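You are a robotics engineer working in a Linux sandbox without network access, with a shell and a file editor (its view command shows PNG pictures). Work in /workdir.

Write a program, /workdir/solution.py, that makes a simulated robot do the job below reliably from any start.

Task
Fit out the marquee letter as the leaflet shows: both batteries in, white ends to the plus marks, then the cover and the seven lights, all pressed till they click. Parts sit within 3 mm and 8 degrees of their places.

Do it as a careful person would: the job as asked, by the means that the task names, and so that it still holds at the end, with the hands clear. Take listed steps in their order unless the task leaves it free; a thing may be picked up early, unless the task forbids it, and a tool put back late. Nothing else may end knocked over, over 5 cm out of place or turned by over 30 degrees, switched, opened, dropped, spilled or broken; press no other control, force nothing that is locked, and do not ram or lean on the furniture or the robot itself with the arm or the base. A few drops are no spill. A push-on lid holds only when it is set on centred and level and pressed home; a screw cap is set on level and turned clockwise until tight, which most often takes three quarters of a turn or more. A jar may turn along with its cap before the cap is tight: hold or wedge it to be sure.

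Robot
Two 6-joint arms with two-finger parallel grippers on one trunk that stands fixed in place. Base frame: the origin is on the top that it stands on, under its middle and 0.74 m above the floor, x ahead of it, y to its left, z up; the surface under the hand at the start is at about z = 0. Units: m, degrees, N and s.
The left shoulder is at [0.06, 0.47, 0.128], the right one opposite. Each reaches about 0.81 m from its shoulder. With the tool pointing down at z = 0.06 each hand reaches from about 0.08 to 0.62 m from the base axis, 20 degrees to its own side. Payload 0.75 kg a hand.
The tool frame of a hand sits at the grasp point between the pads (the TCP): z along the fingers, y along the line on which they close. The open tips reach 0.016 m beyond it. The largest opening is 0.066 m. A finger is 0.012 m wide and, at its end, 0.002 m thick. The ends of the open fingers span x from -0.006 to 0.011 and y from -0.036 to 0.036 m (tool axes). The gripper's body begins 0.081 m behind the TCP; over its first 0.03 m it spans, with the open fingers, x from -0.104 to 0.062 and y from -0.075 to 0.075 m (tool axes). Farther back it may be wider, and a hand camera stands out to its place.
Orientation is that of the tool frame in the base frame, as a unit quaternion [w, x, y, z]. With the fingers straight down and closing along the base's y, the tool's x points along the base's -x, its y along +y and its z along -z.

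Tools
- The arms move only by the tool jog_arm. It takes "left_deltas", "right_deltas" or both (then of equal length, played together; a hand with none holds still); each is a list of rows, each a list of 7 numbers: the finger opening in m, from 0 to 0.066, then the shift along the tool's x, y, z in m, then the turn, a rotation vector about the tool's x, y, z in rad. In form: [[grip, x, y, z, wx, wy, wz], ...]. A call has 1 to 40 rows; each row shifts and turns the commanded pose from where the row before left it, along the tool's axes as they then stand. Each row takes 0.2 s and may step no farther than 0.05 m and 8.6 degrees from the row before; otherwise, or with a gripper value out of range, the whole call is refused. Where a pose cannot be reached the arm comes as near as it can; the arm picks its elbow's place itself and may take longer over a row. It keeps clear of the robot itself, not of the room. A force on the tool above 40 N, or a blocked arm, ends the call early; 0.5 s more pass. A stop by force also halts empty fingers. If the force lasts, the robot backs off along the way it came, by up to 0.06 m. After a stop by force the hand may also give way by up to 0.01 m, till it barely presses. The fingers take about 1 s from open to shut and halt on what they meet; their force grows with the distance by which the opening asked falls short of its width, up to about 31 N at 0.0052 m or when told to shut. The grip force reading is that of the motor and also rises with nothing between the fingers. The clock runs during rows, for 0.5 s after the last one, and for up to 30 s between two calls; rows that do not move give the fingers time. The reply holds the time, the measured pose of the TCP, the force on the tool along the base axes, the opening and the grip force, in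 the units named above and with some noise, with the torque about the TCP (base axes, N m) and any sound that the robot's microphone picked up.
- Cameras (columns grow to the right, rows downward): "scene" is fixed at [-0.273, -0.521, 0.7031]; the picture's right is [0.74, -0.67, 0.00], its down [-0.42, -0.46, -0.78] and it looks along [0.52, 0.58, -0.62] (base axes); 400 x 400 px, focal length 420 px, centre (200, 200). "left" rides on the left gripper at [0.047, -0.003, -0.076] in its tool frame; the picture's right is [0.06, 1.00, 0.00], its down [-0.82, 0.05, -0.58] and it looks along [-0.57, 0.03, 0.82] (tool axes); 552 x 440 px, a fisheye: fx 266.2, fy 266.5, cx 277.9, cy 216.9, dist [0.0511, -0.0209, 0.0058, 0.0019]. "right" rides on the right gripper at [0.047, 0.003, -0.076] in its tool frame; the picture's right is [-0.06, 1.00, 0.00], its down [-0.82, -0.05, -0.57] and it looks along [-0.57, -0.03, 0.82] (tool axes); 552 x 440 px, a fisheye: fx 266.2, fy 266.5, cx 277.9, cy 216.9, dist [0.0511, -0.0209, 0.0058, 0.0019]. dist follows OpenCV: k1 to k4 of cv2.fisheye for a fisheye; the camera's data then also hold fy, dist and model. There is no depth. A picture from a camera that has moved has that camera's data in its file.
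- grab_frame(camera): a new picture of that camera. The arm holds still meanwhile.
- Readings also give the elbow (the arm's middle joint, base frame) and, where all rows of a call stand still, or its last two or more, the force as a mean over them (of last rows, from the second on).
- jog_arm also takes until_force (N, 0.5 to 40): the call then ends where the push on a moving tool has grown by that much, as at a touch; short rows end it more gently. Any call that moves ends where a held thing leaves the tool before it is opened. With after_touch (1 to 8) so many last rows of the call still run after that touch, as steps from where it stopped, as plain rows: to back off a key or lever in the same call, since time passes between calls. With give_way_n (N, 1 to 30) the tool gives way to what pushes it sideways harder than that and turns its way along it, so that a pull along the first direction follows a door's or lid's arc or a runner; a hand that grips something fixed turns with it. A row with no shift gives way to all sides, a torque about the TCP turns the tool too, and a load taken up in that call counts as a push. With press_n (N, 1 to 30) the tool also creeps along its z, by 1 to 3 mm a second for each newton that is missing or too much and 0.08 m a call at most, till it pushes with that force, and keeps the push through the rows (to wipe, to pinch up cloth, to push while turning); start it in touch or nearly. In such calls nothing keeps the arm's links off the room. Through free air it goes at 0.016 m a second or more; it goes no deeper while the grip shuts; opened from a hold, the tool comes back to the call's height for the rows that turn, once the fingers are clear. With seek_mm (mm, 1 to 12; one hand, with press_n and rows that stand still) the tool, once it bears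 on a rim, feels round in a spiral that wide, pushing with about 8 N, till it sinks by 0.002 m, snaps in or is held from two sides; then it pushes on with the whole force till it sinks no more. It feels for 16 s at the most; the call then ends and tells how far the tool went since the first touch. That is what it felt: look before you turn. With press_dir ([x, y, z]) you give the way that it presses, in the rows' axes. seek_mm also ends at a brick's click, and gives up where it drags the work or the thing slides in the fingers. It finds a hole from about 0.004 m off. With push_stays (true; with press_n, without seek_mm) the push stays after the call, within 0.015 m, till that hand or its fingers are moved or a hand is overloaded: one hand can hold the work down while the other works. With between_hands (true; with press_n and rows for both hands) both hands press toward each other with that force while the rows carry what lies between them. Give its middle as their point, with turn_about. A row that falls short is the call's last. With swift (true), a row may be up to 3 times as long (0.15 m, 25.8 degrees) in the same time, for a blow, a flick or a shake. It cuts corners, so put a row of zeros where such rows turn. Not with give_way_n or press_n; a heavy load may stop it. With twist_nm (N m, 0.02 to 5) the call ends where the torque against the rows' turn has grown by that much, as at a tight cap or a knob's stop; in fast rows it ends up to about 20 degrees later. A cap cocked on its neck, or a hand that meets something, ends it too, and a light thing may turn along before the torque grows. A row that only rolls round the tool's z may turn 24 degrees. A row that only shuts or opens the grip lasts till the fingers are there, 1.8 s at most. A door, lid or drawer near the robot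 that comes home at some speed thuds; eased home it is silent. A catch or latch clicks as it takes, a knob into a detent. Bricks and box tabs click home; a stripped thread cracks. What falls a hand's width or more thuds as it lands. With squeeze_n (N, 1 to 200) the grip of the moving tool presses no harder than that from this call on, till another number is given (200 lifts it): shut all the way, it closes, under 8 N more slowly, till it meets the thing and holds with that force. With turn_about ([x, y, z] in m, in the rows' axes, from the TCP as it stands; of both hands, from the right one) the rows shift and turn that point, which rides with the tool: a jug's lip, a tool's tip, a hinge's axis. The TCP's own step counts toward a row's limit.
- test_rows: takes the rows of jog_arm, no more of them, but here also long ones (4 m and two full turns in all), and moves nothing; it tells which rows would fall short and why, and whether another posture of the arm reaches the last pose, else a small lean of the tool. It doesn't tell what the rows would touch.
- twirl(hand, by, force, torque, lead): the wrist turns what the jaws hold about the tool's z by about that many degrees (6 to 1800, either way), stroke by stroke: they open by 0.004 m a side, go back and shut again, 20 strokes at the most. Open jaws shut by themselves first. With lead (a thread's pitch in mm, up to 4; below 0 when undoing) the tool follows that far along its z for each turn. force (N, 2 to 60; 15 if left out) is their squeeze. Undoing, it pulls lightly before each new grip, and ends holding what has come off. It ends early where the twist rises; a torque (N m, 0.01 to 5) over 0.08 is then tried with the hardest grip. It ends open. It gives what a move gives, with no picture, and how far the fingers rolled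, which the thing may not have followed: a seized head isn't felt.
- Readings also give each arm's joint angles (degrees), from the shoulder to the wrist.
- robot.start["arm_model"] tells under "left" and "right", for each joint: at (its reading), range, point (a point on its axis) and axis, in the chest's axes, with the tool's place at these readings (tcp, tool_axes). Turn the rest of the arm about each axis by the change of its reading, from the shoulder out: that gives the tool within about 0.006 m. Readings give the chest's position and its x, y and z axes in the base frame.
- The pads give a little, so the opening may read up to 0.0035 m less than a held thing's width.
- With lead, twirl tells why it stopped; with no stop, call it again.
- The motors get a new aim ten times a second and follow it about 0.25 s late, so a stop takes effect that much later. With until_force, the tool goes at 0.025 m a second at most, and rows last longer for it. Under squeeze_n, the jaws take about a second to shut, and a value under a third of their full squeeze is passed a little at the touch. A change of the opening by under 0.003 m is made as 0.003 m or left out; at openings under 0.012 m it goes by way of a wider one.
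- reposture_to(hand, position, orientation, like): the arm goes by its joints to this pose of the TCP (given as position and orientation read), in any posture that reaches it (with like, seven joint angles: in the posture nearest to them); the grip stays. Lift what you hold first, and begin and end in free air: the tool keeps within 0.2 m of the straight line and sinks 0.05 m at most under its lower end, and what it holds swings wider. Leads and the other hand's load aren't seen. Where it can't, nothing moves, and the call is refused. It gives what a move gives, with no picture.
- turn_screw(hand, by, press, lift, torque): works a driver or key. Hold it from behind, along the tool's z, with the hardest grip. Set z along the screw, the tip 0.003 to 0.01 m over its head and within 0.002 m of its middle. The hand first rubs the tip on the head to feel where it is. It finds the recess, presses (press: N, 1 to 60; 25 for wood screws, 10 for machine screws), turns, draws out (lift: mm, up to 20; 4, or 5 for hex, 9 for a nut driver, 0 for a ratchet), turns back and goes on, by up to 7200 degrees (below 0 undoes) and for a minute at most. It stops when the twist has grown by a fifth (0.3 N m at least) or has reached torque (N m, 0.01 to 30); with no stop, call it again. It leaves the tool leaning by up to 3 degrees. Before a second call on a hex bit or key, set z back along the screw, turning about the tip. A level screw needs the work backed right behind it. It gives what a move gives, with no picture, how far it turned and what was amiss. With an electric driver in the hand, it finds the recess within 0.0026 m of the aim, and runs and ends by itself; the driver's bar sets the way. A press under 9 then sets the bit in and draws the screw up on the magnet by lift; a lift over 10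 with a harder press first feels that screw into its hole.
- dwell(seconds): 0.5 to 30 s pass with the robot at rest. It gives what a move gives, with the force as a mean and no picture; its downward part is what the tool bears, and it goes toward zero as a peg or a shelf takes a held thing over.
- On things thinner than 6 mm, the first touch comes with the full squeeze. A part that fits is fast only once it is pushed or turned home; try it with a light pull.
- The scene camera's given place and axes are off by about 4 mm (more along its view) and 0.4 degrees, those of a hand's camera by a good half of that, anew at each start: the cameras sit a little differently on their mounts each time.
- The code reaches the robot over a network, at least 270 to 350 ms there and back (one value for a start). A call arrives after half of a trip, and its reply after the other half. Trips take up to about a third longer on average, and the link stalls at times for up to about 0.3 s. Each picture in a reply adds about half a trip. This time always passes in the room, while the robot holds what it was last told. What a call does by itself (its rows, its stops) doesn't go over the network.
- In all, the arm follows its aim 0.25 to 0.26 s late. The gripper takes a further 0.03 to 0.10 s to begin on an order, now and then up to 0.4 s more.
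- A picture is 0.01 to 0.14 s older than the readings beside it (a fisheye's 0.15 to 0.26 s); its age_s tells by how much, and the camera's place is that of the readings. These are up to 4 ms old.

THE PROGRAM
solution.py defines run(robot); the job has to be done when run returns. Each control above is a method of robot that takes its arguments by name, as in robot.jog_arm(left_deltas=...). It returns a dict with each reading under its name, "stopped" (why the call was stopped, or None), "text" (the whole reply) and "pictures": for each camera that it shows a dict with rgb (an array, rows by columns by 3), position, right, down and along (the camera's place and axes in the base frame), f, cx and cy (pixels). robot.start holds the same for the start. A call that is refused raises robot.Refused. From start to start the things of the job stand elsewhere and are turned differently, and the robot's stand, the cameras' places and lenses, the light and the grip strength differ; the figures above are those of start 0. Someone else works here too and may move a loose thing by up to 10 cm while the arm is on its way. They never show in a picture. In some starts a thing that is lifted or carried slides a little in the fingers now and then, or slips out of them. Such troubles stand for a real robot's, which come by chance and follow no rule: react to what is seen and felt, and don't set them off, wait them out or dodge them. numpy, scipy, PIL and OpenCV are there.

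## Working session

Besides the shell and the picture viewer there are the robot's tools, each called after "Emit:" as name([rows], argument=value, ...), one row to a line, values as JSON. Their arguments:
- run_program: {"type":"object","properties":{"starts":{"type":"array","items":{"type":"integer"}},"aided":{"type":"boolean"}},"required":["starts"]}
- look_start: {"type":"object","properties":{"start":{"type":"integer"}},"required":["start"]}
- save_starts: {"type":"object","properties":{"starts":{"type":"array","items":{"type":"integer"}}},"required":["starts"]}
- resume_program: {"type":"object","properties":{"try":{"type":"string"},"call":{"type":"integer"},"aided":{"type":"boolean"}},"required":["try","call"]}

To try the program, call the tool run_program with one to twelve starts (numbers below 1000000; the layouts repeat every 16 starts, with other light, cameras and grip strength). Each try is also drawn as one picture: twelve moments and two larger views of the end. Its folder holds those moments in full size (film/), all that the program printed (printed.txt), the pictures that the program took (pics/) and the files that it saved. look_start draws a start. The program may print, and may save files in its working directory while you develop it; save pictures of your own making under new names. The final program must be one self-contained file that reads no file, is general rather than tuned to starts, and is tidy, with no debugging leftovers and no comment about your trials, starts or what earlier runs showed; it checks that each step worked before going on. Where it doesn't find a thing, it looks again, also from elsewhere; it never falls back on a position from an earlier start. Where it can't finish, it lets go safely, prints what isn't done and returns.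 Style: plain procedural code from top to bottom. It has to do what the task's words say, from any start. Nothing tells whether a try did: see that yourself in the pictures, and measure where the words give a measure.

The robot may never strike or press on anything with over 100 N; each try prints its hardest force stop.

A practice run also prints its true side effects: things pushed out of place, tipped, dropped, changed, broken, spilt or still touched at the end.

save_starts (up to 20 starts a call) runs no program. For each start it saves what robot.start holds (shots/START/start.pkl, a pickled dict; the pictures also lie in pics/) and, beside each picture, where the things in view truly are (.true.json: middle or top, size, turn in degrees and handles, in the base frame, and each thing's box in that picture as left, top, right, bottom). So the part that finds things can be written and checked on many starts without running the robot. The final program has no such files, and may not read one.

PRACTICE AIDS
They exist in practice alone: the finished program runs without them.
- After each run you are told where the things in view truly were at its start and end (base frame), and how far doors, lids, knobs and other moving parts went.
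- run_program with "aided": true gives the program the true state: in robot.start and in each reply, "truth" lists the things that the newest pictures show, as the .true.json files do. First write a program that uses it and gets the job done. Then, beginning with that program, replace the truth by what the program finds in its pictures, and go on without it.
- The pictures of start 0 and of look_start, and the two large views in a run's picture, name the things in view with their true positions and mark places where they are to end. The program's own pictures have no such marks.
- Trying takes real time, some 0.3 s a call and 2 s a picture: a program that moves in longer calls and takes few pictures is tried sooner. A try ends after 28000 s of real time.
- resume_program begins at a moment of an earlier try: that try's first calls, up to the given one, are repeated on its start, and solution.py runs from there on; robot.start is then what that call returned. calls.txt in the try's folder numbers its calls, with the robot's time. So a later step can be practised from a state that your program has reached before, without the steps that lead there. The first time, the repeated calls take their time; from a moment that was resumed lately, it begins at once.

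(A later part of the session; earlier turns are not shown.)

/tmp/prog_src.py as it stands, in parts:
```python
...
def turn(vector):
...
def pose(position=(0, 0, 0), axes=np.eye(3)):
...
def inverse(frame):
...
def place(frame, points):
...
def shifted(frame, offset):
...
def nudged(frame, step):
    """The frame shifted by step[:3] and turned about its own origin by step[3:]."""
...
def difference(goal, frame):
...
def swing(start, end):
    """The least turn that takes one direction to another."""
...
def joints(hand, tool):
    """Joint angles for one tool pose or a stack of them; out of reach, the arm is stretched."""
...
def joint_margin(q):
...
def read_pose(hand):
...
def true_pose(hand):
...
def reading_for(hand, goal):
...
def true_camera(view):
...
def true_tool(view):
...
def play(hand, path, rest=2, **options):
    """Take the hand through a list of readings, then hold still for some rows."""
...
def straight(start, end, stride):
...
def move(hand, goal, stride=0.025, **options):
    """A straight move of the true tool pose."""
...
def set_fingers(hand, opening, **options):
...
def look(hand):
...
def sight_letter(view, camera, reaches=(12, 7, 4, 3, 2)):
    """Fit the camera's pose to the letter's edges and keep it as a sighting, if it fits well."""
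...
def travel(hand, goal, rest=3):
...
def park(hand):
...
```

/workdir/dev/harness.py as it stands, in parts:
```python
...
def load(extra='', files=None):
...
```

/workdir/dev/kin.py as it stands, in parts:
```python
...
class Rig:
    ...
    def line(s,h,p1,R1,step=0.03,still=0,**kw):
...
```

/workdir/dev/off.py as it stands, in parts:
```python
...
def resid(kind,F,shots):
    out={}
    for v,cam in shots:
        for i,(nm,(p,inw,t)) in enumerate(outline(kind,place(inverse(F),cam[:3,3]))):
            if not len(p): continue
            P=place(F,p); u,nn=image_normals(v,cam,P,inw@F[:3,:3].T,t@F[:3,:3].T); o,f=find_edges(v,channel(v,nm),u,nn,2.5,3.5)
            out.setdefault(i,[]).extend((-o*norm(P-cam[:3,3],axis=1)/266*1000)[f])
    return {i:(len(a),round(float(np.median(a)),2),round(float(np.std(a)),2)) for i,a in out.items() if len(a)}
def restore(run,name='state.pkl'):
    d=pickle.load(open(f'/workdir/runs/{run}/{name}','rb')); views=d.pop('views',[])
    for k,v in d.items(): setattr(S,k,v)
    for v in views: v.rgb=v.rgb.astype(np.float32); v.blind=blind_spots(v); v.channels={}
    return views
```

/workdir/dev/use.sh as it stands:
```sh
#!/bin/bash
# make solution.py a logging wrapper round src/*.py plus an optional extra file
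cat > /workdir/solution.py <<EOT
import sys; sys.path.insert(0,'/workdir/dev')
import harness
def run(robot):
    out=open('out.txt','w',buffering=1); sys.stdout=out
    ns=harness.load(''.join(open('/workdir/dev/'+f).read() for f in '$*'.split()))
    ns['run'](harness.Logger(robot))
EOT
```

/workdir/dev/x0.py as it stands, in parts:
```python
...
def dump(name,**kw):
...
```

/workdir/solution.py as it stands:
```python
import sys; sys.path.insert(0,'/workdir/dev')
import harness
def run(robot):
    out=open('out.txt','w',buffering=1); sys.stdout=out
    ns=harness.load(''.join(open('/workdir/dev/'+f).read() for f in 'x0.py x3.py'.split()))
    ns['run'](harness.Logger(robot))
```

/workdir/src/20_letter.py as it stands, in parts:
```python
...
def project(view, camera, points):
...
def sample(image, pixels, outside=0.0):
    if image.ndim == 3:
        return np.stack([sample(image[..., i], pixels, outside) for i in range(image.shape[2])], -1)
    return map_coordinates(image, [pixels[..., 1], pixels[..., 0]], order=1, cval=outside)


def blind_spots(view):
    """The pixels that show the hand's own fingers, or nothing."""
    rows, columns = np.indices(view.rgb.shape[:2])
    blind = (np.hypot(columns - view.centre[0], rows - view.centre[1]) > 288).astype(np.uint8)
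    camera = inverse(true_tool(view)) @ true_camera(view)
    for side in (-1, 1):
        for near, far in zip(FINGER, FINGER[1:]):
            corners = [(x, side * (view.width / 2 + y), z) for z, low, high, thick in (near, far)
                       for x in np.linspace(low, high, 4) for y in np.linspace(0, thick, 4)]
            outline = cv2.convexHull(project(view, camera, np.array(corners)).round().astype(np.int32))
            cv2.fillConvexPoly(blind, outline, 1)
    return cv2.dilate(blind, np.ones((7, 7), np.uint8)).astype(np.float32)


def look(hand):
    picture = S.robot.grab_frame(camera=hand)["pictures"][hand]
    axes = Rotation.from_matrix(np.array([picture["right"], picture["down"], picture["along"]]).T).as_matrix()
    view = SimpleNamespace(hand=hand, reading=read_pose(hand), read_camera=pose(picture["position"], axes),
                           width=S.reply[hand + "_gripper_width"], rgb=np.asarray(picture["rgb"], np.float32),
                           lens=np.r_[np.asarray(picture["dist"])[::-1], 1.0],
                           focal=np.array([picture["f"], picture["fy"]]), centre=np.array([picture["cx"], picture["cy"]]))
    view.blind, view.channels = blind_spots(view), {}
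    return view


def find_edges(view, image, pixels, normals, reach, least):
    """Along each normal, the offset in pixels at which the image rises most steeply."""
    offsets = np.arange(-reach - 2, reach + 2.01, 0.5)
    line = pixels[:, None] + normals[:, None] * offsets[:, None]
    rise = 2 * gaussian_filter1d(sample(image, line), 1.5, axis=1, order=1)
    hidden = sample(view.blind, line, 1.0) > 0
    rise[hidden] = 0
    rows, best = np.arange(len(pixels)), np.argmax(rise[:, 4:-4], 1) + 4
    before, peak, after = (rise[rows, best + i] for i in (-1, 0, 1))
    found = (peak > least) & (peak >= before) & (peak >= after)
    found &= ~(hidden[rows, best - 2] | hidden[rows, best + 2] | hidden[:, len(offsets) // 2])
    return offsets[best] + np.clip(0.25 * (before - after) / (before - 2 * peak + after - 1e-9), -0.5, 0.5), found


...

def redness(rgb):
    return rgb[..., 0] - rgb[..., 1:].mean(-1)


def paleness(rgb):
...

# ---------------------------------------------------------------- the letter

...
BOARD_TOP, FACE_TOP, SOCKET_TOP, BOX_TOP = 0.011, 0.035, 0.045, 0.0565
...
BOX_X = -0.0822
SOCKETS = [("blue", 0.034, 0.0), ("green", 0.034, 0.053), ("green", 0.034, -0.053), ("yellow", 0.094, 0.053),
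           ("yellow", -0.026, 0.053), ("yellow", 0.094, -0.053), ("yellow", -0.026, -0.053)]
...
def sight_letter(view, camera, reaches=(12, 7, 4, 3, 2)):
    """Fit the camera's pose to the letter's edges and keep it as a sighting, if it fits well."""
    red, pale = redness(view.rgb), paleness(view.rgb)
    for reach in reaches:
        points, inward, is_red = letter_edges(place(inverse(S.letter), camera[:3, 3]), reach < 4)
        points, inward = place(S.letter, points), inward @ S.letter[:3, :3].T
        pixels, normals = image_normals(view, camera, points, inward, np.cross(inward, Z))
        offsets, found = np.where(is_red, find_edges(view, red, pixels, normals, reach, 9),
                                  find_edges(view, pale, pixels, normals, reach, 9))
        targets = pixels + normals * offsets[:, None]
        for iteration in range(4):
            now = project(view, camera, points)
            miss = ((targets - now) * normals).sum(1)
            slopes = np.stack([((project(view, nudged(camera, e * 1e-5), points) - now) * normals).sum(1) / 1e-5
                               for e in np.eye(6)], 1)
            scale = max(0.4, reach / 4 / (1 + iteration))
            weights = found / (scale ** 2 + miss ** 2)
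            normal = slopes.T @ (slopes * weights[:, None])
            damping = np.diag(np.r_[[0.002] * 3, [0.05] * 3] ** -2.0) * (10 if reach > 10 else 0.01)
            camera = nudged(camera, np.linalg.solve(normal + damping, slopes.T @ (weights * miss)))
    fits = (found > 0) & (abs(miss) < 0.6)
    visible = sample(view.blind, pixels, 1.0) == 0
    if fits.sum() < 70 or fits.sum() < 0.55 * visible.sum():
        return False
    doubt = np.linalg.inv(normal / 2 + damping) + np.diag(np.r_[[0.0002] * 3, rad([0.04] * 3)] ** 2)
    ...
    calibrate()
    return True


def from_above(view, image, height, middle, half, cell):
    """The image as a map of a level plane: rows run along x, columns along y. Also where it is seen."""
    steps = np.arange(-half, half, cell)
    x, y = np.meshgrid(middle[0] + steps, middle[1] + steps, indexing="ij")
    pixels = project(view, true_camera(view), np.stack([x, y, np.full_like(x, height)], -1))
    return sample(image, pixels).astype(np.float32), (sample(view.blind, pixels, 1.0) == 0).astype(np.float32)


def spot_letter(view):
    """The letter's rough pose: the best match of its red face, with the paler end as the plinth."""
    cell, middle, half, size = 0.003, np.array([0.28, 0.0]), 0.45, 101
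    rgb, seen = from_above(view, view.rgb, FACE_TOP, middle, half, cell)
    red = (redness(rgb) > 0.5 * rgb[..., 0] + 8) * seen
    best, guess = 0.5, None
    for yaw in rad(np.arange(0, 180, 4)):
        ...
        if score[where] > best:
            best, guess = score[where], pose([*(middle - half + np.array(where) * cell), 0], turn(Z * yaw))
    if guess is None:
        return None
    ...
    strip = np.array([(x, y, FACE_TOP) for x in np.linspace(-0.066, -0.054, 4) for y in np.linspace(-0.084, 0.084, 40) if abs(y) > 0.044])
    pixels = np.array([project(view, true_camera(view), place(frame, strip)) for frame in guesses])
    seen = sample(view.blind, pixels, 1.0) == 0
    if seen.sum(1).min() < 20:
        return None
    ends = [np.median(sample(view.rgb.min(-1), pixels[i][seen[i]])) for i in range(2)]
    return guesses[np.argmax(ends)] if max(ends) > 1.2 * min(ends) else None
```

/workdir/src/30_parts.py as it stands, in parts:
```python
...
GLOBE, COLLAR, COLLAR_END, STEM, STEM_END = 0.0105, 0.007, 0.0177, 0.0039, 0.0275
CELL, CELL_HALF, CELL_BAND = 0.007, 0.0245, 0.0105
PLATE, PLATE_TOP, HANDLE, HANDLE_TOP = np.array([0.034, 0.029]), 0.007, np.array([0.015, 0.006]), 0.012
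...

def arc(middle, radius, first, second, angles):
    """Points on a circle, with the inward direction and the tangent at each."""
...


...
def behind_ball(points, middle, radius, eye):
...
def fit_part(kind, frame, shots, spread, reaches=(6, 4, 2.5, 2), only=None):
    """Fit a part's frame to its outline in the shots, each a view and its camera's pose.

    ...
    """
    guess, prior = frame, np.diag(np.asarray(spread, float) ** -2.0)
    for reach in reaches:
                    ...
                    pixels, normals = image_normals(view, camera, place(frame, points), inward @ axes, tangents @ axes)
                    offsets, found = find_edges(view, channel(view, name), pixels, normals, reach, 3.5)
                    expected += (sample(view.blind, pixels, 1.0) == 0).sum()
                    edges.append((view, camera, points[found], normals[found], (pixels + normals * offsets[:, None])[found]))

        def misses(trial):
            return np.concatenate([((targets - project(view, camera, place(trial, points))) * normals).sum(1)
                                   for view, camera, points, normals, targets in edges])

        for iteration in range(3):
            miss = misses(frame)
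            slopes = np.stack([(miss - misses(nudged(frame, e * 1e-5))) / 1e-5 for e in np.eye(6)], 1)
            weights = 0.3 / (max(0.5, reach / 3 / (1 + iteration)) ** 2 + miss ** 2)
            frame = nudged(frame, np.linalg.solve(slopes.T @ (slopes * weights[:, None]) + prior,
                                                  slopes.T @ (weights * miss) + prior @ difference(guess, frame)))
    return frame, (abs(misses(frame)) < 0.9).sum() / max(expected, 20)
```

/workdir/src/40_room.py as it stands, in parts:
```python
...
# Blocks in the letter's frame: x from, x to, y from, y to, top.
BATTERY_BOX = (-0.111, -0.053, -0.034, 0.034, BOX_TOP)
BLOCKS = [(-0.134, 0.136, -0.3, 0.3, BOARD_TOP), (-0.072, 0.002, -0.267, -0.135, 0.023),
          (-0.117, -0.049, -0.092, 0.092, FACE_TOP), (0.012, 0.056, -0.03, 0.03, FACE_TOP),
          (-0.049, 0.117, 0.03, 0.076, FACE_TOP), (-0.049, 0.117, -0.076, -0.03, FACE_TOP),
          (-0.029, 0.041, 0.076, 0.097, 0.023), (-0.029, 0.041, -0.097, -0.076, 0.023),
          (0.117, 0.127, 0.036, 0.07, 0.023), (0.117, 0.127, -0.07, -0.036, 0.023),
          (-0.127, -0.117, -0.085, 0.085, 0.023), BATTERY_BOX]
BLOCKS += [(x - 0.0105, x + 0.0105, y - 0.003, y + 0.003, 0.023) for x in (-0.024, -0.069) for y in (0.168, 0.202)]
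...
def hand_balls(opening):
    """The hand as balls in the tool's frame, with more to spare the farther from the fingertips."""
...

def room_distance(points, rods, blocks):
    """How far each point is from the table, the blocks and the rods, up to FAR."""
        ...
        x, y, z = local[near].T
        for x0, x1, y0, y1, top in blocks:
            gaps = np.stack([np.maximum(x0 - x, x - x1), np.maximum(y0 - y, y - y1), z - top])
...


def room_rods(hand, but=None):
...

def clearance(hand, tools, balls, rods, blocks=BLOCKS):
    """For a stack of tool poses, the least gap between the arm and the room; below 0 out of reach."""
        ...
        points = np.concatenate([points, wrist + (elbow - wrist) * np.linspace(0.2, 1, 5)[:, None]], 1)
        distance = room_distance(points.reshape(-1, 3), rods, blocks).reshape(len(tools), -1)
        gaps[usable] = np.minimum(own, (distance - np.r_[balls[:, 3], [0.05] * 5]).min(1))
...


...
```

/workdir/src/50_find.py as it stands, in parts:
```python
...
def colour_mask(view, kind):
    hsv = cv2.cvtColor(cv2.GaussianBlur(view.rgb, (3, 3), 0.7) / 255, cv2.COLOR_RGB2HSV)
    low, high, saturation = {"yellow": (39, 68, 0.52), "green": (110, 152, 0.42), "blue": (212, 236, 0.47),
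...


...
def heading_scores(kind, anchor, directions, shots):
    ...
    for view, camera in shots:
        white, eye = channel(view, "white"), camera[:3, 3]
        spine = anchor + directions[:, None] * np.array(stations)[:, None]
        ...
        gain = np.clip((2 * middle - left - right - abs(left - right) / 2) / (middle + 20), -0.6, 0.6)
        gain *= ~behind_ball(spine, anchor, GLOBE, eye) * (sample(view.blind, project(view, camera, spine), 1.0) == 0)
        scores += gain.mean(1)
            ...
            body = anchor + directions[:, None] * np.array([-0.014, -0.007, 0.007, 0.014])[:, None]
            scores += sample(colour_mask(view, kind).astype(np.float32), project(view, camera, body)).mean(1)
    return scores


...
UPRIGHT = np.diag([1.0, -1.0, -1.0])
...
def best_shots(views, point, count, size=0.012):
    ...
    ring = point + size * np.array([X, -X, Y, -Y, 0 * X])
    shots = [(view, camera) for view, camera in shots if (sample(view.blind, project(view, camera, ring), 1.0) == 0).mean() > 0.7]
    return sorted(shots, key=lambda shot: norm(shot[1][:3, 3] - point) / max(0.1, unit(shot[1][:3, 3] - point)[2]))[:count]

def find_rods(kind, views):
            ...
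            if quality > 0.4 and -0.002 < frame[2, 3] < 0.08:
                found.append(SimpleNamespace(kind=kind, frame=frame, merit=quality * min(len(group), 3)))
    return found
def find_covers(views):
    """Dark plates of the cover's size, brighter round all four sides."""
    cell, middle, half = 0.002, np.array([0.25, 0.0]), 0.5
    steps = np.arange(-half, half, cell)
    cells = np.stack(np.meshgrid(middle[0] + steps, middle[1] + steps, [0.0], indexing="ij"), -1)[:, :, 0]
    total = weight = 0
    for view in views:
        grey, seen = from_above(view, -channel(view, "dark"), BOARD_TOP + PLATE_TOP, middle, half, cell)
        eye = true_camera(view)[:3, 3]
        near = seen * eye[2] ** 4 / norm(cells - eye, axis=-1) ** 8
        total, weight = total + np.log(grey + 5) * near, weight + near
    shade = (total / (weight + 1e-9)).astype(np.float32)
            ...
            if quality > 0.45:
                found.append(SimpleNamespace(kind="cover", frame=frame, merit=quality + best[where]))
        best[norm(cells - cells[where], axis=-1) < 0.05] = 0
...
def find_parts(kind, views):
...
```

View /workdir/v/a.png

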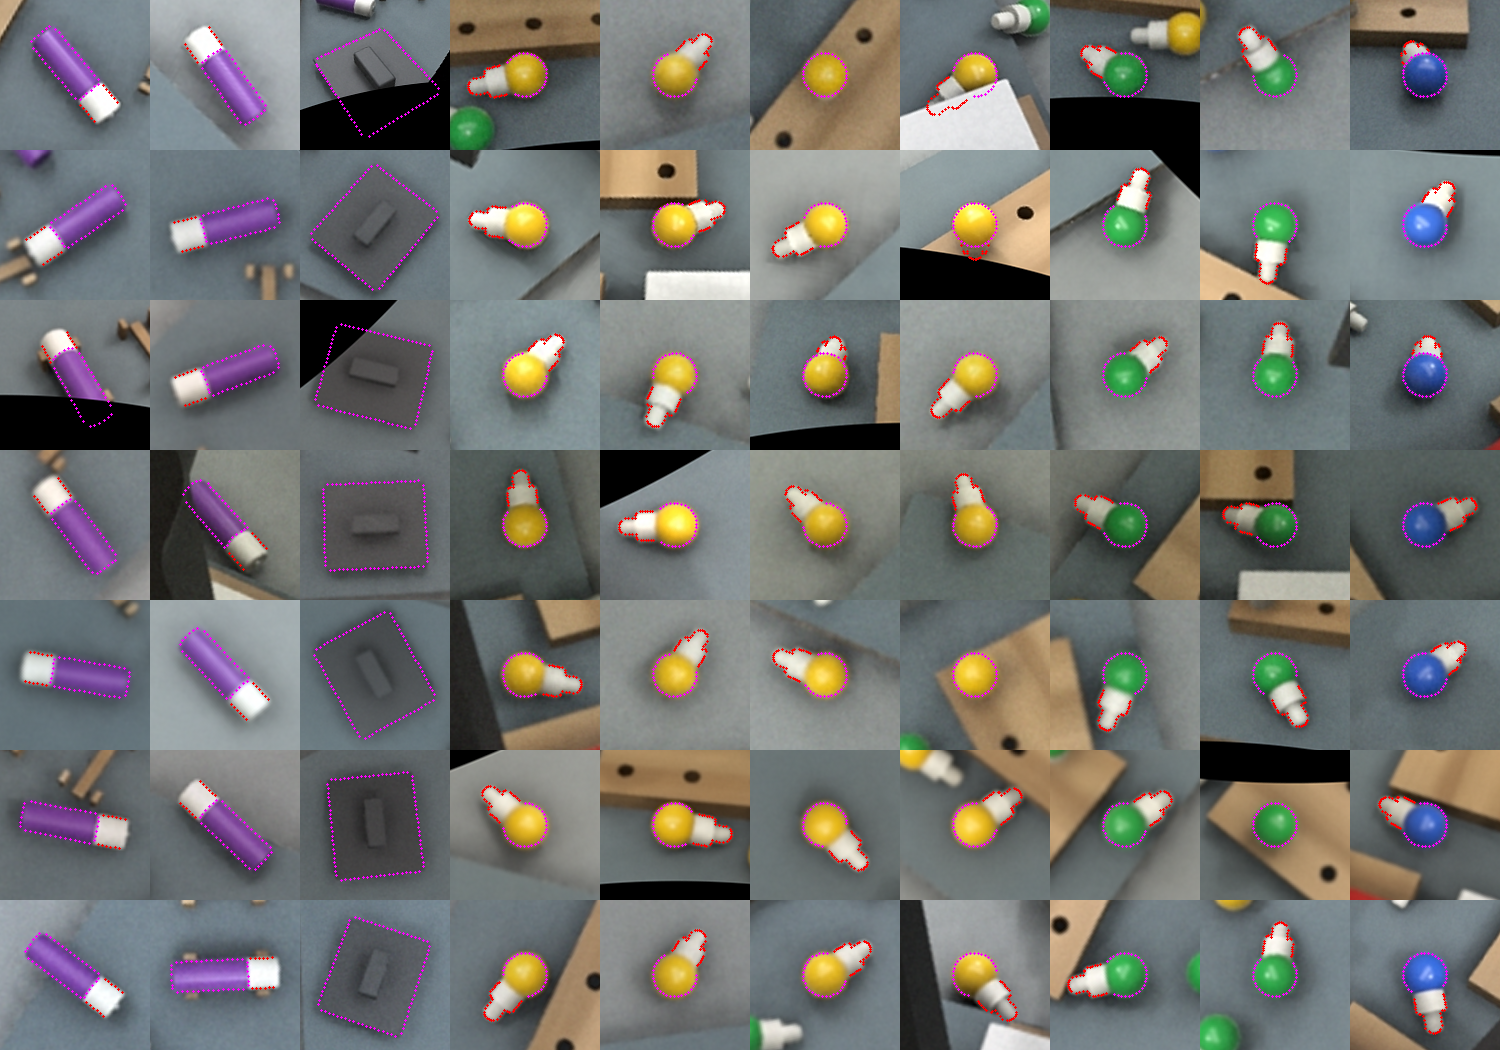

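```bash
cd /workdir; python - <<'E'
p='src/20_letter.py'; s=open(p).read()
s=s.replace("return map_coordinates(image, [pixels[..., 1], pixels[..., 0]], order=1, cval=outside)",
 "return map_coordinates(image, [pixels[..., 1], pixels[..., 0]], np.float32, order=1, cval=outside)\n\n\n"
 '''def hidden(view, pixels):
    return sample(view.blind, pixels, 1.0) > 0


def channel(rgb, name):
    """A grey value in which things of the named colour stand out."""
    if name == "white":
        return rgb.min(-1)
    if name == "dark":
        return -np.maximum(2 * rgb[..., 2] - rgb[..., 0], rgb[..., 0])
    return rgb @ np.array({"red": (1, -0.5, -0.5), "pale": (0, 0.5, 0.5), "yellow": (0, 1, -1), "green": (-0.6, 1, -0.4),
                           "blue": (-0.5, -0.5, 1), "battery": (0.5, -1, 0.5)}[name], np.float32)''')
s=s.replace("return cv2.dilate(blind, np.ones((7, 7), np.uint8)).astype(np.float32)","return cv2.dilate(blind, np.ones((7, 7), np.uint8))")
s=s.replace('rgb=np.asarray(picture["rgb"], np.float32)','rgb=np.asarray(picture["rgb"], np.uint8)')
s=s.replace("view.blind, view.channels = blind_spots(view), {}","view.blind = blind_spots(view)")
s=s.replace('''def find_edges(view, image, pixels, normals, reach, least):
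    """Along each normal, the offset in pixels at which the image rises most steeply."""''','''def find_edges(view, colour, pixels, normals, reach, least):
    """Along each normal, the offset in pixels at which the colour rises most steeply."""''')
s=s.replace('''gaussian_filter1d(sample(image, line), 1.5, axis=1, order=1)
    hidden = sample(view.blind, line, 1.0) > 0
    rise[hidden] = 0''','''gaussian_filter1d(channel(sample(view.rgb, line), colour), 1.5, axis=1, order=1)
    unseen = hidden(view, line)
    rise[unseen] = 0''')
s=s.replace("found &= ~(hidden[rows, best - 2] | hidden[rows, best + 2] | hidden[:, len(offsets) // 2])","found &= ~(unseen[rows, best - 2] | unseen[rows, best + 2] | unseen[:, len(offsets) // 2])")
a=s.index('def redness'); b=s.index('# ---------------------------------------------------------------- the letter')
s=s[:a]+s[b:]
s=s.replace("    red, pale = redness(view.rgb), paleness(view.rgb)\n","")
s=s.replace("find_edges(view, red, pixels","find_edges(view, \"red\", pixels").replace("find_edges(view, pale, pixels","find_edges(view, \"pale\", pixels")
s=s.replace('''    visible = sample(view.blind, pixels, 1.0) == 0
    if fits.sum() < 70 or fits.sum() < 0.55 * visible.sum():''','''    if fits.sum() < max(70, 0.55 * (~hidden(view, pixels)).sum()):''')
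s=s.replace('''def from_above(view, image, height, middle, half, cell):
    """The image as a map of a level plane: rows run along x, columns along y. Also where it is seen."""
    steps = np.arange(-half, half, cell)
    x, y = np.meshgrid(middle[0] + steps, middle[1] + steps, indexing="ij")
    pixels = project(view, true_camera(view), np.stack([x, y, np.full_like(x, height)], -1))
    return sample(image, pixels).astype(np.float32), (sample(view.blind, pixels, 1.0) == 0).astype(np.float32)
''','''def table_cells(cell):
    """Points all over the table: rows run along x, columns along y."""
    return np.stack(np.meshgrid(np.arange(-0.1, 0.62, cell), np.arange(-0.56, 0.56, cell), [0.0], indexing="ij"), -1)[:, :, 0]


def colours_at(view, points):
    """The colours that the picture has at the points, and which of them it shows."""
    pixels = project(view, true_camera(view), points)
    return sample(view.rgb, pixels), ~hidden(view, pixels)
''')
s=s.replace('''    cell, middle, half, size = 0.003, np.array([0.28, 0.0]), 0.45, 101
    rgb, seen = from_above(view, view.rgb, FACE_TOP, middle, half, cell)
    red = (redness(rgb) > 0.5 * rgb[..., 0] + 8) * seen
''','''    cell, size = 0.003, 101
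    cells = table_cells(cell)
    rgb, seen = colours_at(view, cells + Z * FACE_TOP)
    red = ((channel(rgb, "red") > 0.5 * rgb[..., 0] + 8) & seen).astype(np.float32)
''')
s=s.replace("pose([*(middle - half + np.array(where) * cell), 0], turn(Z * yaw))","pose(cells[where], turn(Z * yaw))")
s=s.replace('''    pixels = np.array([project(view, true_camera(view), place(frame, strip)) for frame in guesses])
    seen = sample(view.blind, pixels, 1.0) == 0
''','''    rgb, seen = colours_at(view, np.array([place(frame, strip) for frame in guesses]))
''').replace("ends = [np.median(sample(view.rgb.min(-1), pixels[i][seen[i]])) for i in range(2)]","ends = [np.median(channel(rgb[i][seen[i]], \"white\")) for i in range(2)]")
open(p,'w').write(s)

p='src/30_parts.py'; s=open(p).read()
a=s.index('HUES = '); b=s.index('def arc(')
s=s[:a]+'\n\n'+s[b:]
s=s.replace("find_edges(view, channel(view, name), pixels","find_edges(view, name, pixels").replace("expected += (sample(view.blind, pixels, 1.0) == 0).sum()","expected += (~hidden(view, pixels)).sum()")
open(p,'w').write(s)

p='src/50_find.py'; s=open(p).read()
s=s.replace("cv2.GaussianBlur(view.rgb, (3, 3), 0.7) / 255","cv2.GaussianBlur(view.rgb.astype(np.float32), (3, 3), 0.7) / 255")
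s=s.replace('white, eye = channel(view, "white"), camera[:3, 3]','white, eye = channel(view.rgb, "white"), camera[:3, 3]')
s=s.replace("gain *= ~behind_ball(spine, anchor, GLOBE, eye) * (sample(view.blind, project(view, camera, spine), 1.0) == 0)","gain *= ~(behind_ball(spine, anchor, GLOBE, eye) | hidden(view, project(view, camera, spine)))")
s=s.replace("sample(colour_mask(view, kind).astype(np.float32), ","sample(colour_mask(view, kind), ")
s=s.replace("if (sample(view.blind, project(view, camera, ring), 1.0) == 0).mean() > 0.7]","if hidden(view, project(view, camera, ring)).mean() < 0.3]")
s=s.replace('''    cell, middle, half = 0.002, np.array([0.25, 0.0]), 0.5
    steps = np.arange(-half, half, cell)
    cells = np.stack(np.meshgrid(middle[0] + steps, middle[1] + steps, [0.0], indexing="ij"), -1)[:, :, 0]
''','''    cell = 0.002
    cells = table_cells(cell)
''').replace('''        grey, seen = from_above(view, -channel(view, "dark"), BOARD_TOP + PLATE_TOP, middle, half, cell)
''','''        rgb, seen = colours_at(view, cells + Z * (BOARD_TOP + PLATE_TOP))
''').replace("np.log(grey + 5)","np.log(5 - channel(rgb, \"dark\"))")
s=s.replace("found.append(SimpleNamespace(kind=kind, frame=frame, merit=quality * min(len(group), 3)))","found.append(SimpleNamespace(kind=kind, frame=frame, shots=shots, merit=quality * min(len(group), 3)))")
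s=s.replace('kind="cover", frame=frame, merit','kind="cover", frame=frame, shots=shots, merit')
open(p,'w').write(s)

p='src/40_room.py'; s=open(p).read()
s=s.replace('''BATTERY_BOX = (-0.111, -0.053, -0.034, 0.034, BOX_TOP)
''','').replace('''(-0.127, -0.117, -0.085, 0.085, 0.023), BATTERY_BOX]''','''(-0.127, -0.117, -0.085, 0.085, 0.023)]
BLOCKS += [(BOX_X + x - 0.0015, BOX_X + x + 0.0015, -0.034, 0.034, BOX_TOP) for x in (-0.0275, 0.0275)]
BLOCKS += [(BOX_X - 0.029, BOX_X + 0.029, y - 0.004, y + 0.004, BOX_TOP) for y in (-0.03, 0.03)]''')
s=s.replace("def room_distance(points, rods, blocks):","def room_distance(points, rods):").replace("for x0, x1, y0, y1, top in blocks:","for x0, x1, y0, y1, top in BLOCKS:")
s=s.replace("def clearance(hand, tools, balls, rods, blocks=BLOCKS):","def clearance(hand, tools, balls, rods):").replace("room_distance(points.reshape(-1, 3), rods, blocks)","room_distance(points.reshape(-1, 3), rods)")
open(p,'w').write(s)
p='dev/off.py'; s=open(p).read()
s=s.replace("v.rgb=v.rgb.astype(np.float32); v.blind=blind_spots(v); v.channels={}","v.blind=blind_spots(v)").replace("find_edges(v,channel(v,nm),u","find_edges(v,nm,u")
open(p,'w').write(s)
E
cat > src/60_plan.py <<'E'


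# ---------------------------------------------------------------- planning a grasp

def width_of(kind):
    return 2 * {"battery": CELL, "cover": HANDLE[1]}.get(kind, GLOBE)


def holds(kind):
    """Ways to hold a part: its frame in the tool's frame, and how much each is disliked."""
    if kind == "cover":
        return [(pose([0.0015, 0, 0.012], turn(Y * rad(180 + pitch))) @ pose(-Z * 0.007), abs(pitch) / 15)
                for pitch in (0, -10, 10, -20, 20)]
    if kind == "battery":
        return [(pose([0.0015, 0, 0.0125], turn(Y * rad(end + pitch))) @ pose(Z * shift), abs(pitch) / 10 + abs(shift) * 150)
                for end in (90, -90) for pitch in (0, -10, 10, -20, 20) for shift in (0, -0.008, 0.008)]
    return [(pose([0.0015, 0, depth], turn(Y * rad(pitch)) @ turn(X * rad(skew))),
             max(0, abs(pitch - 42) - 4) / 15 * (pitch > 0) + (3 + abs(pitch) / 30) * (pitch <= 0) + abs(skew) / 10 + (depth - 0.01) * 300)
            for pitch in (42, 35, 49, 28, 56, 63, 20, 10, 0, -20, -35, -45, -55, -65) for skew in (0, -12, 12) for depth in (0.01, 0.0125)]


def tools_for(kind, frame, in_hand):
    """The tool poses that have the part at this frame, whichever way it is spun about its own axis."""
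    angles = rad(np.arange(0, 360, 180 if kind == "cover" else 5 if kind == "battery" else 10))
    spins = np.tile(np.eye(4), (len(angles), 1, 1))
    spins[:, :3, :3] = Rotation.from_rotvec(angles[:, None] * Z).as_matrix()
    return frame @ spins @ inverse(in_hand)


def strain(hand, tools, pushing):
    """How awkward each pose is for the arm: near a joint's stop, lopsided, or twisting the forearm in a push."""
    q = joints(hand, tools)
    margin = joint_margin(q)
    cost = 3 * np.exp(-margin / rad(7)) + (tools[:, 2, 1] / 0.25) ** 2 * (not pushing)
    if pushing:
        outward = np.c_[np.cos(q[:, 0]), np.sin(q[:, 0])]
        cost += 4 * (tools[:, 0, 2] * outward[:, 1] - tools[:, 1, 2] * outward[:, 0]) ** 2
    return np.where((margin > rad(3)) & (tools[:, 2, 2] < -0.35) & (cost < 9), cost, np.inf)


def best_tool(hand, tools, cost, opening, rods, least):
    """Of these poses, the cheapest with room to come in, to work and to go out again."""
    usable = np.flatnonzero(np.isfinite(cost))
    tools, cost = tools[usable], cost[usable]
    if not len(tools):
        return np.inf, None
    stages = np.tile(tools, (6, 1, 1, 1))
    for stage, (back, up) in zip(stages, ((0, 0), (0, 0.008), (0.015, 0), (0.05, 0), (0, 0.025), (0, 0.05))):
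        stage[:, :3, 3] += Z * up - tools[:, :3, 2] * back
    gaps = clearance(hand, stages.reshape(-1, 4, 4), hand_balls(opening), rods).reshape(6, -1)
    cost = cost + 3 * np.exp(-np.maximum(gaps[1:].min(0), 0) / 0.003) + np.exp(-np.maximum(gaps[0] - least, 0) / 0.001)
    cost[gaps.min(0) < least] = np.inf
    return cost.min(), tools[cost.argmin()]


def way_to_take(hand, part, in_hand):
    """Cost, tool pose and finger opening for taking the part with this hold."""
    tools = tools_for(part.kind, part.frame, in_hand)
    cost, rods = strain(hand, tools, False), room_rods(hand, part)
    for spare, dislike in ((0.012, 0), (0.006, 1.5)):
        opening = width_of(part.kind) + spare
        total, tool = best_tool(hand, tools, cost + dislike, opening, rods, 0.0)
        if total < np.inf:
            break
    return total, tool, opening


def way_to_put(hand, part, in_hand, target):
    """Cost and tool pose for setting the part at the target with this hold."""
    tools = tools_for(part.kind, target, in_hand)
    return best_tool(hand, tools, strain(hand, tools, True), width_of(part.kind) + 0.003, room_rods(hand, part),
                     -0.003 if part.kind == "battery" else 0.0)


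def plan_grasp(parts, targets, hands=HANDS):
    """The best way to take one of the parts such that it can be set at one of the targets."""
    options = []
    for part in parts:
        for hand in hands:
            for in_hand, dislike in holds(part.kind):
                least = dislike + strain(hand, tools_for(part.kind, part.frame, in_hand), False).min()
                if least < np.inf:
                    options += [(least + strain(hand, tools_for(part.kind, target, in_hand), True).min(), dislike, part, hand, in_hand, target)
                                for target in targets]
    best = SimpleNamespace(cost=np.inf)
    for least, dislike, part, hand, in_hand, target in sorted(options, key=lambda option: option[0]):
        if least + 0.7 >= best.cost:
            break
        cost, tool, opening = way_to_take(hand, part, in_hand)
        if cost + dislike < best.cost:
            cost += dislike + way_to_put(hand, part, in_hand, target)[0]
            if cost < best.cost:
                best = SimpleNamespace(cost=cost, part=part, hand=hand, in_hand=in_hand, tool=tool, opening=opening, target=target)
    return best if best.cost < np.inf else None


def jobs():
    """What goes where, in the leaflet's order: the kind of part and its frame in the letter's frame."""
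    listed = [("battery", pose([BOX_X + x, 0, 0.046], swing(Z, -Y))) for x in (-0.012, 0.012)]
    listed.append(("cover", pose([BOX_X, 0, BOX_TOP + 0.003], turn(Z * np.pi / 2))))
    return listed + [(kind, pose([x, y, SOCKET_TOP + COLLAR_END], UPRIGHT)) for kind, x, y in SOCKETS]
E
cat > dev/t_plan.py <<'E'
import sys; sys.path.insert(0,'/workdir/dev')
from off import *
import time
for run in sys.argv[1:]:
    views=restore(run); S.parts=[p for k in ('battery','cover','blue','green','yellow') for p in find_parts(k,views)]
    t0=time.time(); line=[]
    for kind,F in jobs():
        T=S.letter@F; mine=[p for p in S.parts if p.kind==kind]; b=plan_grasp(mine,[T])
        if b is None: p=mine[0]; line.append('%s NONE%s'%(kind[:3],np.round(p.frame[:2,3],2)))
        else: p=b.part; line.append('%s %s %.1f a%d%s'%(kind[:3],b.hand[0],b.cost,np.degrees(np.arctan2(b.in_hand[0,2],b.in_hand[2,2])),'n' if b.opening<width_of(kind)+.01 else ''))
        S.parts=[q for q in S.parts if q is not p]; p.frame=T; S.fitted.append(p)
    print(run[9:],'%.0fs'%(time.time()-t0),'|'.join(line))
E
(python dev/t_plan.py 010_start{0,1,3,4,6} 011_start{7,8,9} > /tmp/o1 2>&1 &  python dev/t_plan.py 011_start{10,11,12,13,14,15,18,21} >/tmp/o2 2>&1; wait); cat /tmp/o1 /tmp/o2
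```

```text
0 4s bat l 1.9 a-90|bat l 2.1 a-90|cov l 0.1 a180|blu r 0.7 a35|gre r 1.8 a35|gre r 3.4 a49|yel r 0.8 a35|yel r 1.1 a35|yel r 1.5 a49|yel r 4.7 a56
1 2s bat l 1.8 a-90|bat l 2.1 a-90|cov l 0.1 a180|blu r 1.3 a42|gre r 0.7 a35|gre r 1.6 a28|yel r 0.4 a35|yel r 1.3 a42|yel r 1.8 a35|yel r 2.2 a56
3 17s bat l 1.8 a-90|bat l 7.0 a-90n|cov l 0.1 a180|blu NONE[ 0.27 -0.12]|gre r 0.5 a35|gre r 6.1 a49n|yel r 0.8 a35|yel r 2.5 a42|yel r 5.1 a63|yel r 8.9 a56n
4 15s bat l 1.9 a-90|bat l 2.6 a-90|cov l 0.0 a180|blu r 1.6 a42|gre r 2.7 a56|gre r 5.1 a56|yel r 0.3 a35|yel r 1.5 a35|yel NONE[ 0.35 -0.08]|yel NONE[ 0.18 -0.07]
6 2s bat l 2.0 a-90|bat l 2.1 a-90|cov l 0.2 a180|blu r 1.7 a49|gre r 0.7 a35|gre r 2.1 a42|yel r 0.6 a35|yel r 1.2 a35|yel r 1.2 a35|yel r 2.6 a35
7 11s bat l 1.9 a-90|bat l 5.2 a-90|cov l 0.1 a180|blu r 3.4 a63|gre r 2.9 a56|gre r 8.7 a41n|yel r 1.1 a42|yel r 1.7 a49|yel r 3.0 a63|yel r 8.9 a56n
8 3s bat l 1.9 a-90|bat l 2.2 a-90|cov l 0.0 a180|blu l 2.6 a49|gre r 1.2 a35|gre r 1.4 a42|yel r 1.4 a49|yel r 2.5 a49|yel r 2.5 a63|yel r 3.8 a56
9 6s bat l 1.8 a-90|bat l 2.1 a-90|cov l 0.0 a180|blu l 1.6 a42|gre r 0.6 a42|gre r 4.2 a49|yel r 0.5 a42|yel r 1.8 a49|yel r 2.7 a56|yel r 5.7 a49n
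10 3s bat l 1.8 a-90|bat l 3.4 a-90|cov l 0.1 a180|blu r 2.8 a49|gre r 1.1 a35|gre r 2.8 a56|yel r 0.7 a35|yel r 1.2 a42|yel r 2.5 a35|yel r 3.5 a41
11 3s bat l 1.9 a-90|bat NONE[0.23 0.21]|cov l 0.0 a180|blu r 1.3 a35|gre r 1.0 a42|gre r 2.8 a63|yel r 1.0 a35|yel r 1.5 a42|yel r 1.3 a35|yel r 3.1 a56
12 7s bat l 1.8 a-90|bat l 3.4 a-90|cov l 0.0 a180|blu r 1.1 a35|gre r 1.3 a35|gre NONE[ 0.18 -0.12]|yel r 0.6 a35|yel r 1.3 a35|yel r 1.3 a42|yel r 3.1 a56
13 4s bat l 1.9 a-90|bat l 2.2 a-90|cov l 0.0 a180|blu NONE[ 0.35 -0.06]|gre r 1.4 a42|gre r 8.4 a-55|yel r 0.3 a35|yel r 0.8 a42|yel r 2.6 a42|yel r 3.1 a56
14 10s bat l 1.9 a-90|bat l 2.1 a-90|cov l 0.0 a180|blu r 2.3 a42|gre r 1.8 a49|gre r 2.6 a28|yel r 0.7 a42|yel r 1.1 a35|yel r 5.4 a35n|yel r 8.0 a63
15 5s bat l 1.7 a-90|bat l 2.0 a-90|cov l 0.0 a180|blu r 4.3 a42n|gre r 0.9 a35|gre r 1.8 a35|yel r 0.4 a42|yel r 2.2 a42|yel r 9.3 a-55|yel r 8.9 a-65
18 8s bat l 2.5 a-90|bat l 2.7 a-90|cov l 0.3 a180|blu r 2.6 a56|gre r 4.3 a35|gre NONE[ 0.2  -0.18]|yel r 0.4 a35|yel r 1.7 a35|yel r 7.4 a49|yel NONE[ 0.24 -0.16]
21 3s bat l 2.0 a-90|bat l 3.9 a-90|cov l 0.1 a180|blu r 1.3 a42|gre r 1.4 a35|gre r 1.9 a49|yel r 0.6 a35|yel r 1.2 a42|yel r 2.4 a49|yel r 5.1 a56n
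```

```bash
cd /workdir; python - <<'E'
p='src/30_parts.py'; s=open(p).read()
a=s.index('        def misses(trial):')
s=s[:a]+'''        def misses(trial):
            return np.concatenate([((targets - project(view, camera, place(trial, points))) * normals).sum(1)
                                   for view, camera, points, normals, targets in edges]) - blur

        for iteration in range(3):
            miss = misses(frame)
            slopes = np.stack([(miss - misses(nudged(frame, e * 1e-5))) / 1e-5 for e in np.eye(6)] + [np.ones_like(miss)], 1)
            weights = 0.3 / (max(0.5, reach / 3 / (1 + iteration)) ** 2 + miss ** 2)
            step = np.linalg.solve(slopes.T @ (slopes * weights[:, None]) + prior,
                                   slopes.T @ (weights * miss) + prior @ np.r_[difference(guess, frame), -blur])
            frame, blur = nudged(frame, step[:6]), blur + step[6]
    return frame, (abs(misses(frame)) < 0.9).sum() / max(expected, 20)
'''
s=s.replace("guess, prior = frame, np.diag(np.asarray(spread, float) ** -2.0)","guess, blur, prior = frame, 0.0, np.diag(np.r_[spread, 0.3] ** -2.0)")
open(p,'w').write(s)
E
cat >> dev/x0.py <<'E'
def resume(robot,run):
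    import pickle
    d=pickle.load(open(f'/workdir/runs/{run}/state.pkl','rb')); views=d.pop('views',[])
    for k,v in d.items(): setattr(S,k,v)
    for v in views: v.blind=blind_spots(v)
    S.robot,S.reply=robot,robot.start
    np.set_printoptions(precision=2,suppress=True,linewidth=200)
    return views
def snap(name,view):
    cv2.imwrite(name+'.png',view.rgb[...,::-1])
def show(tag,hand,goal):
    d=difference(true_pose(hand),goal); r=S.reply
    print(tag,'off',d[:3]*1000,np.degrees(d[3:]),'F',r.get(hand+'_mean force',r[hand+'_contact_force']),'w %.1f'%(r[hand+'_gripper_width']*1000),'|'.join(l for l in r['text'].split('\n') if not l.startswith(('t:','left_','right_','chest','left joints','right joints'))))
def mic(): pass
E
cat > dev/x4.py <<'E'
import os
def step_to(hand, goal, gain=1.0, **options):
    now=read_pose(hand)
    return play(hand, straight(now, nudged(now, difference(reading_for(hand, goal), now)*gain), 0.01), **options)
def take(g):
    hand,part=g.hand,g.part
    park(HANDS[hand=='left'])
    S.opening[hand]=0.05
    travel(hand,g.tool@pose(-Z*0.05)); view=look(hand)
    f,q=fit_part(part.kind,part.frame,[(view,true_camera(view))],np.r_[[0.0012]*3,[0.05]*3])
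    print('refit',part.kind,q,difference(f,part.frame)[:3]*1000,np.degrees(difference(f,part.frame)[3:]))
    tool=g.tool=f@inverse(part.frame)@g.tool; part.frame=f
    S.opening[hand]=g.opening
    for back in (0.03,0.02,0.013,0.008,0.004,0.0):
        step_to(hand,tool@pose(-Z*back)); 
    show('at grasp',hand,tool)
    in_hand=inverse(true_pose(hand))@part.frame
    set_fingers(hand,0.0); show('shut',hand,tool)
    part.hand,part.in_hand=hand,in_hand; S.held=part
    move(hand,shifted(tool,Z*0.06),rest=3); show('lifted',hand,shifted(tool,Z*0.06))
    feel(part)
def feel(part):
    view=look(part.hand); cam=inverse(true_tool(view))@true_camera(view)
    f,q=fit_part(part.kind,part.in_hand,[(view,cam)],np.r_[[0.002]*3,[0.1]*3],(10,6,4,2.5,2))
    print('in hand',q,f[:3,3]*1000,f[:3,2],'moved',difference(f,part.in_hand)[:3]*1000,np.degrees(difference(f,part.in_hand)[3:]))
    part.in_hand=f; S.keep.append((view,cam,part.kind,f)); return view
def put(part,target):
    hand=part.hand
    cost,tool=way_to_put(hand,part,part.in_hand,target); print('put cost',cost,np.degrees(joints(hand,tool)))
    travel(hand,shifted(tool,Z*0.035)); view=feel(part); print('sight',sight_letter(view,true_camera(view),(7,4,3,2)))
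    cost,tool=way_to_put(hand,part,part.in_hand,target)
    for up in (0.026,0.020,0.016,0.013,0.010,0.007,0.004,0.001,-0.002):
        step_to(hand,shifted(tool,Z*up)); show('down %d'%(up*1000),hand,tool)
    c=S.clicks
    for i in range(10):
        if S.clicks>c: break
        now=true_pose(hand); step_to(hand,pose(np.r_[tool[:2,3],now[2,3]-0.004],tool[:3,:3])); show('push',hand,tool)
        if S.reply['stopped']: break
    for i in range(12):
        if S.reply[hand+'_mean force'][2]<3 if hand+'_mean force' in S.reply else True: break
        now=true_pose(hand); step_to(hand,pose(np.r_[tool[:2,3],now[2,3]+0.005],tool[:3,:3])); show('ease',hand,tool)
    feel(part)
    set_fingers(hand,width_of(part.kind)+0.003); show('open',hand,tool); S.held=None
    move(hand,true_pose(hand)@pose(-Z*0.05),rest=3); view=look(hand)
    f,q=fit_part(part.kind,target,[(view,true_camera(view))],np.r_[[0.003]*3,[0.1]*3]); S.keep.append((view,true_camera(view),part.kind,f))
    print('seated',q,difference(f,target)[:3]*1000,np.degrees(difference(f,target)[3:]))
    print('truth',[(t['name'],t['centre'],t['yaw'],t['tilt']) for t in S.robot.truth or [] if part.kind in t['name']])
    S.parts=[p for p in S.parts if p is not part]; part.frame=target; S.fitted.append(part)
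def run(robot):
    views=resume(robot,'010_start1'); S.keep=[]
    S.parts=[p for k in ('battery','cover','blue','green','yellow') for p in find_parts(k,views)]
    try:
      for n,(kind,F) in enumerate(jobs()[:5]):
        g=plan_grasp([p for p in S.parts if p.kind==kind],[S.letter@F]); print('=====',kind,g.hand,g.cost,S.robot.n)
        take(g); put(g.part,S.letter@F)
        if n>2: S.filled.add(n-3)
    finally: dump('state.pkl')
E
dev/use.sh x0.py x4.py; tail -n 3 runs/010_start1/calls.txt | cut -c1-200
```

```text
59 145.2 s jog_arm
60 145.5 s grab_frame
61 149.4 s jog_arm
```

Emit:
resume_program(try="010_start1", call=61, aided=true)

```text
start 1: the program crashed; ended at 418 s after 168 calls; force stops 1, the hardest at 40 N; side effects: none; picture: runs/012_start1/film.png
truly, at the start (base frame, m): purple battery middle [0.288, 0.248, 0.018], turned 97.0 degrees; purple battery middle [0.287, 0.13, 0.018], turned -113.0 degrees; battery cover middle [0.358, 0.214, 0.021], turned 39.0 degrees; yellow globe light middle [0.315, -0.26, 0.02], turned 83.0 degrees; yellow globe light middle [0.319, -0.169, 0.02], turned -136.0 degrees; yellow globe light middle [0.235, -0.218, 0.032], turned -90.0 degrees; yellow globe light middle [0.132, -0.29, 0.009], turned 171.0 degrees; green globe light middle [0.367, -0.273, 0.02], turned 116.0 degrees; green globe light middle [0.182, -0.174, 0.02], turned 71.0 degrees; blue globe light middle [0.38, -0.124, 0.02], turned 46.0 degrees; red marquee letter middle [0.292, 0.0, 0.034], turned -90.0 degrees; marquee work board middle [0.293, 0.0, 0.012], turned -90.0 degrees; marquee leaflet middle [0.575, -0.084, 0.133], turned -93.0 degrees
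truly, at the end (base frame, m): purple battery middle [0.233, 0.042, 0.055], turned -76.0 degrees; battery cover middle [0.246, 0.037, 0.071], turned -76.0 degrees; yellow globe light middle [0.315, -0.26, 0.02], turned 84.0 degrees; yellow globe light middle [0.32, -0.169, 0.02], turned -137.0 degrees; yellow globe light middle [0.235, -0.218, 0.032], turned -90.0 degrees; yellow globe light middle [0.132, -0.29, 0.009], turned 171.0 degrees; green globe light middle [0.367, -0.273, 0.02], turned 116.0 degrees; green globe light middle [0.183, -0.174, 0.02], turned 70.0 degrees; blue globe light middle [0.35, -0.085, 0.02], turned -8.0 degrees; red marquee letter middle [0.324, 0.065, 0.044], turned -76.0 degrees; marquee work board middle [0.293, 0.0, 0.012], turned -90.0 degrees; marquee leaflet middle [0.575, -0.084, 0.133], turned -93.0 degrees
Traceback (most recent call last):
  File "solution.py", line 6, in run
    ns['run'](harness.Logger(robot))
    ~~~~~~~~~^^^^^^^^^^^^^^^^^^^^^^^
  File "/workdir/runs/012_start1/prog_src.py", line 1174, in run
    g=plan_grasp([p for p in S.parts if p.kind==kind],[S.letter@F]); print('=====',kind,g.hand,g.cost,S.robot.n)
                                                                                        ^^^^^^
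AttributeError: 'NoneType' object has no attribute 'hand'
```

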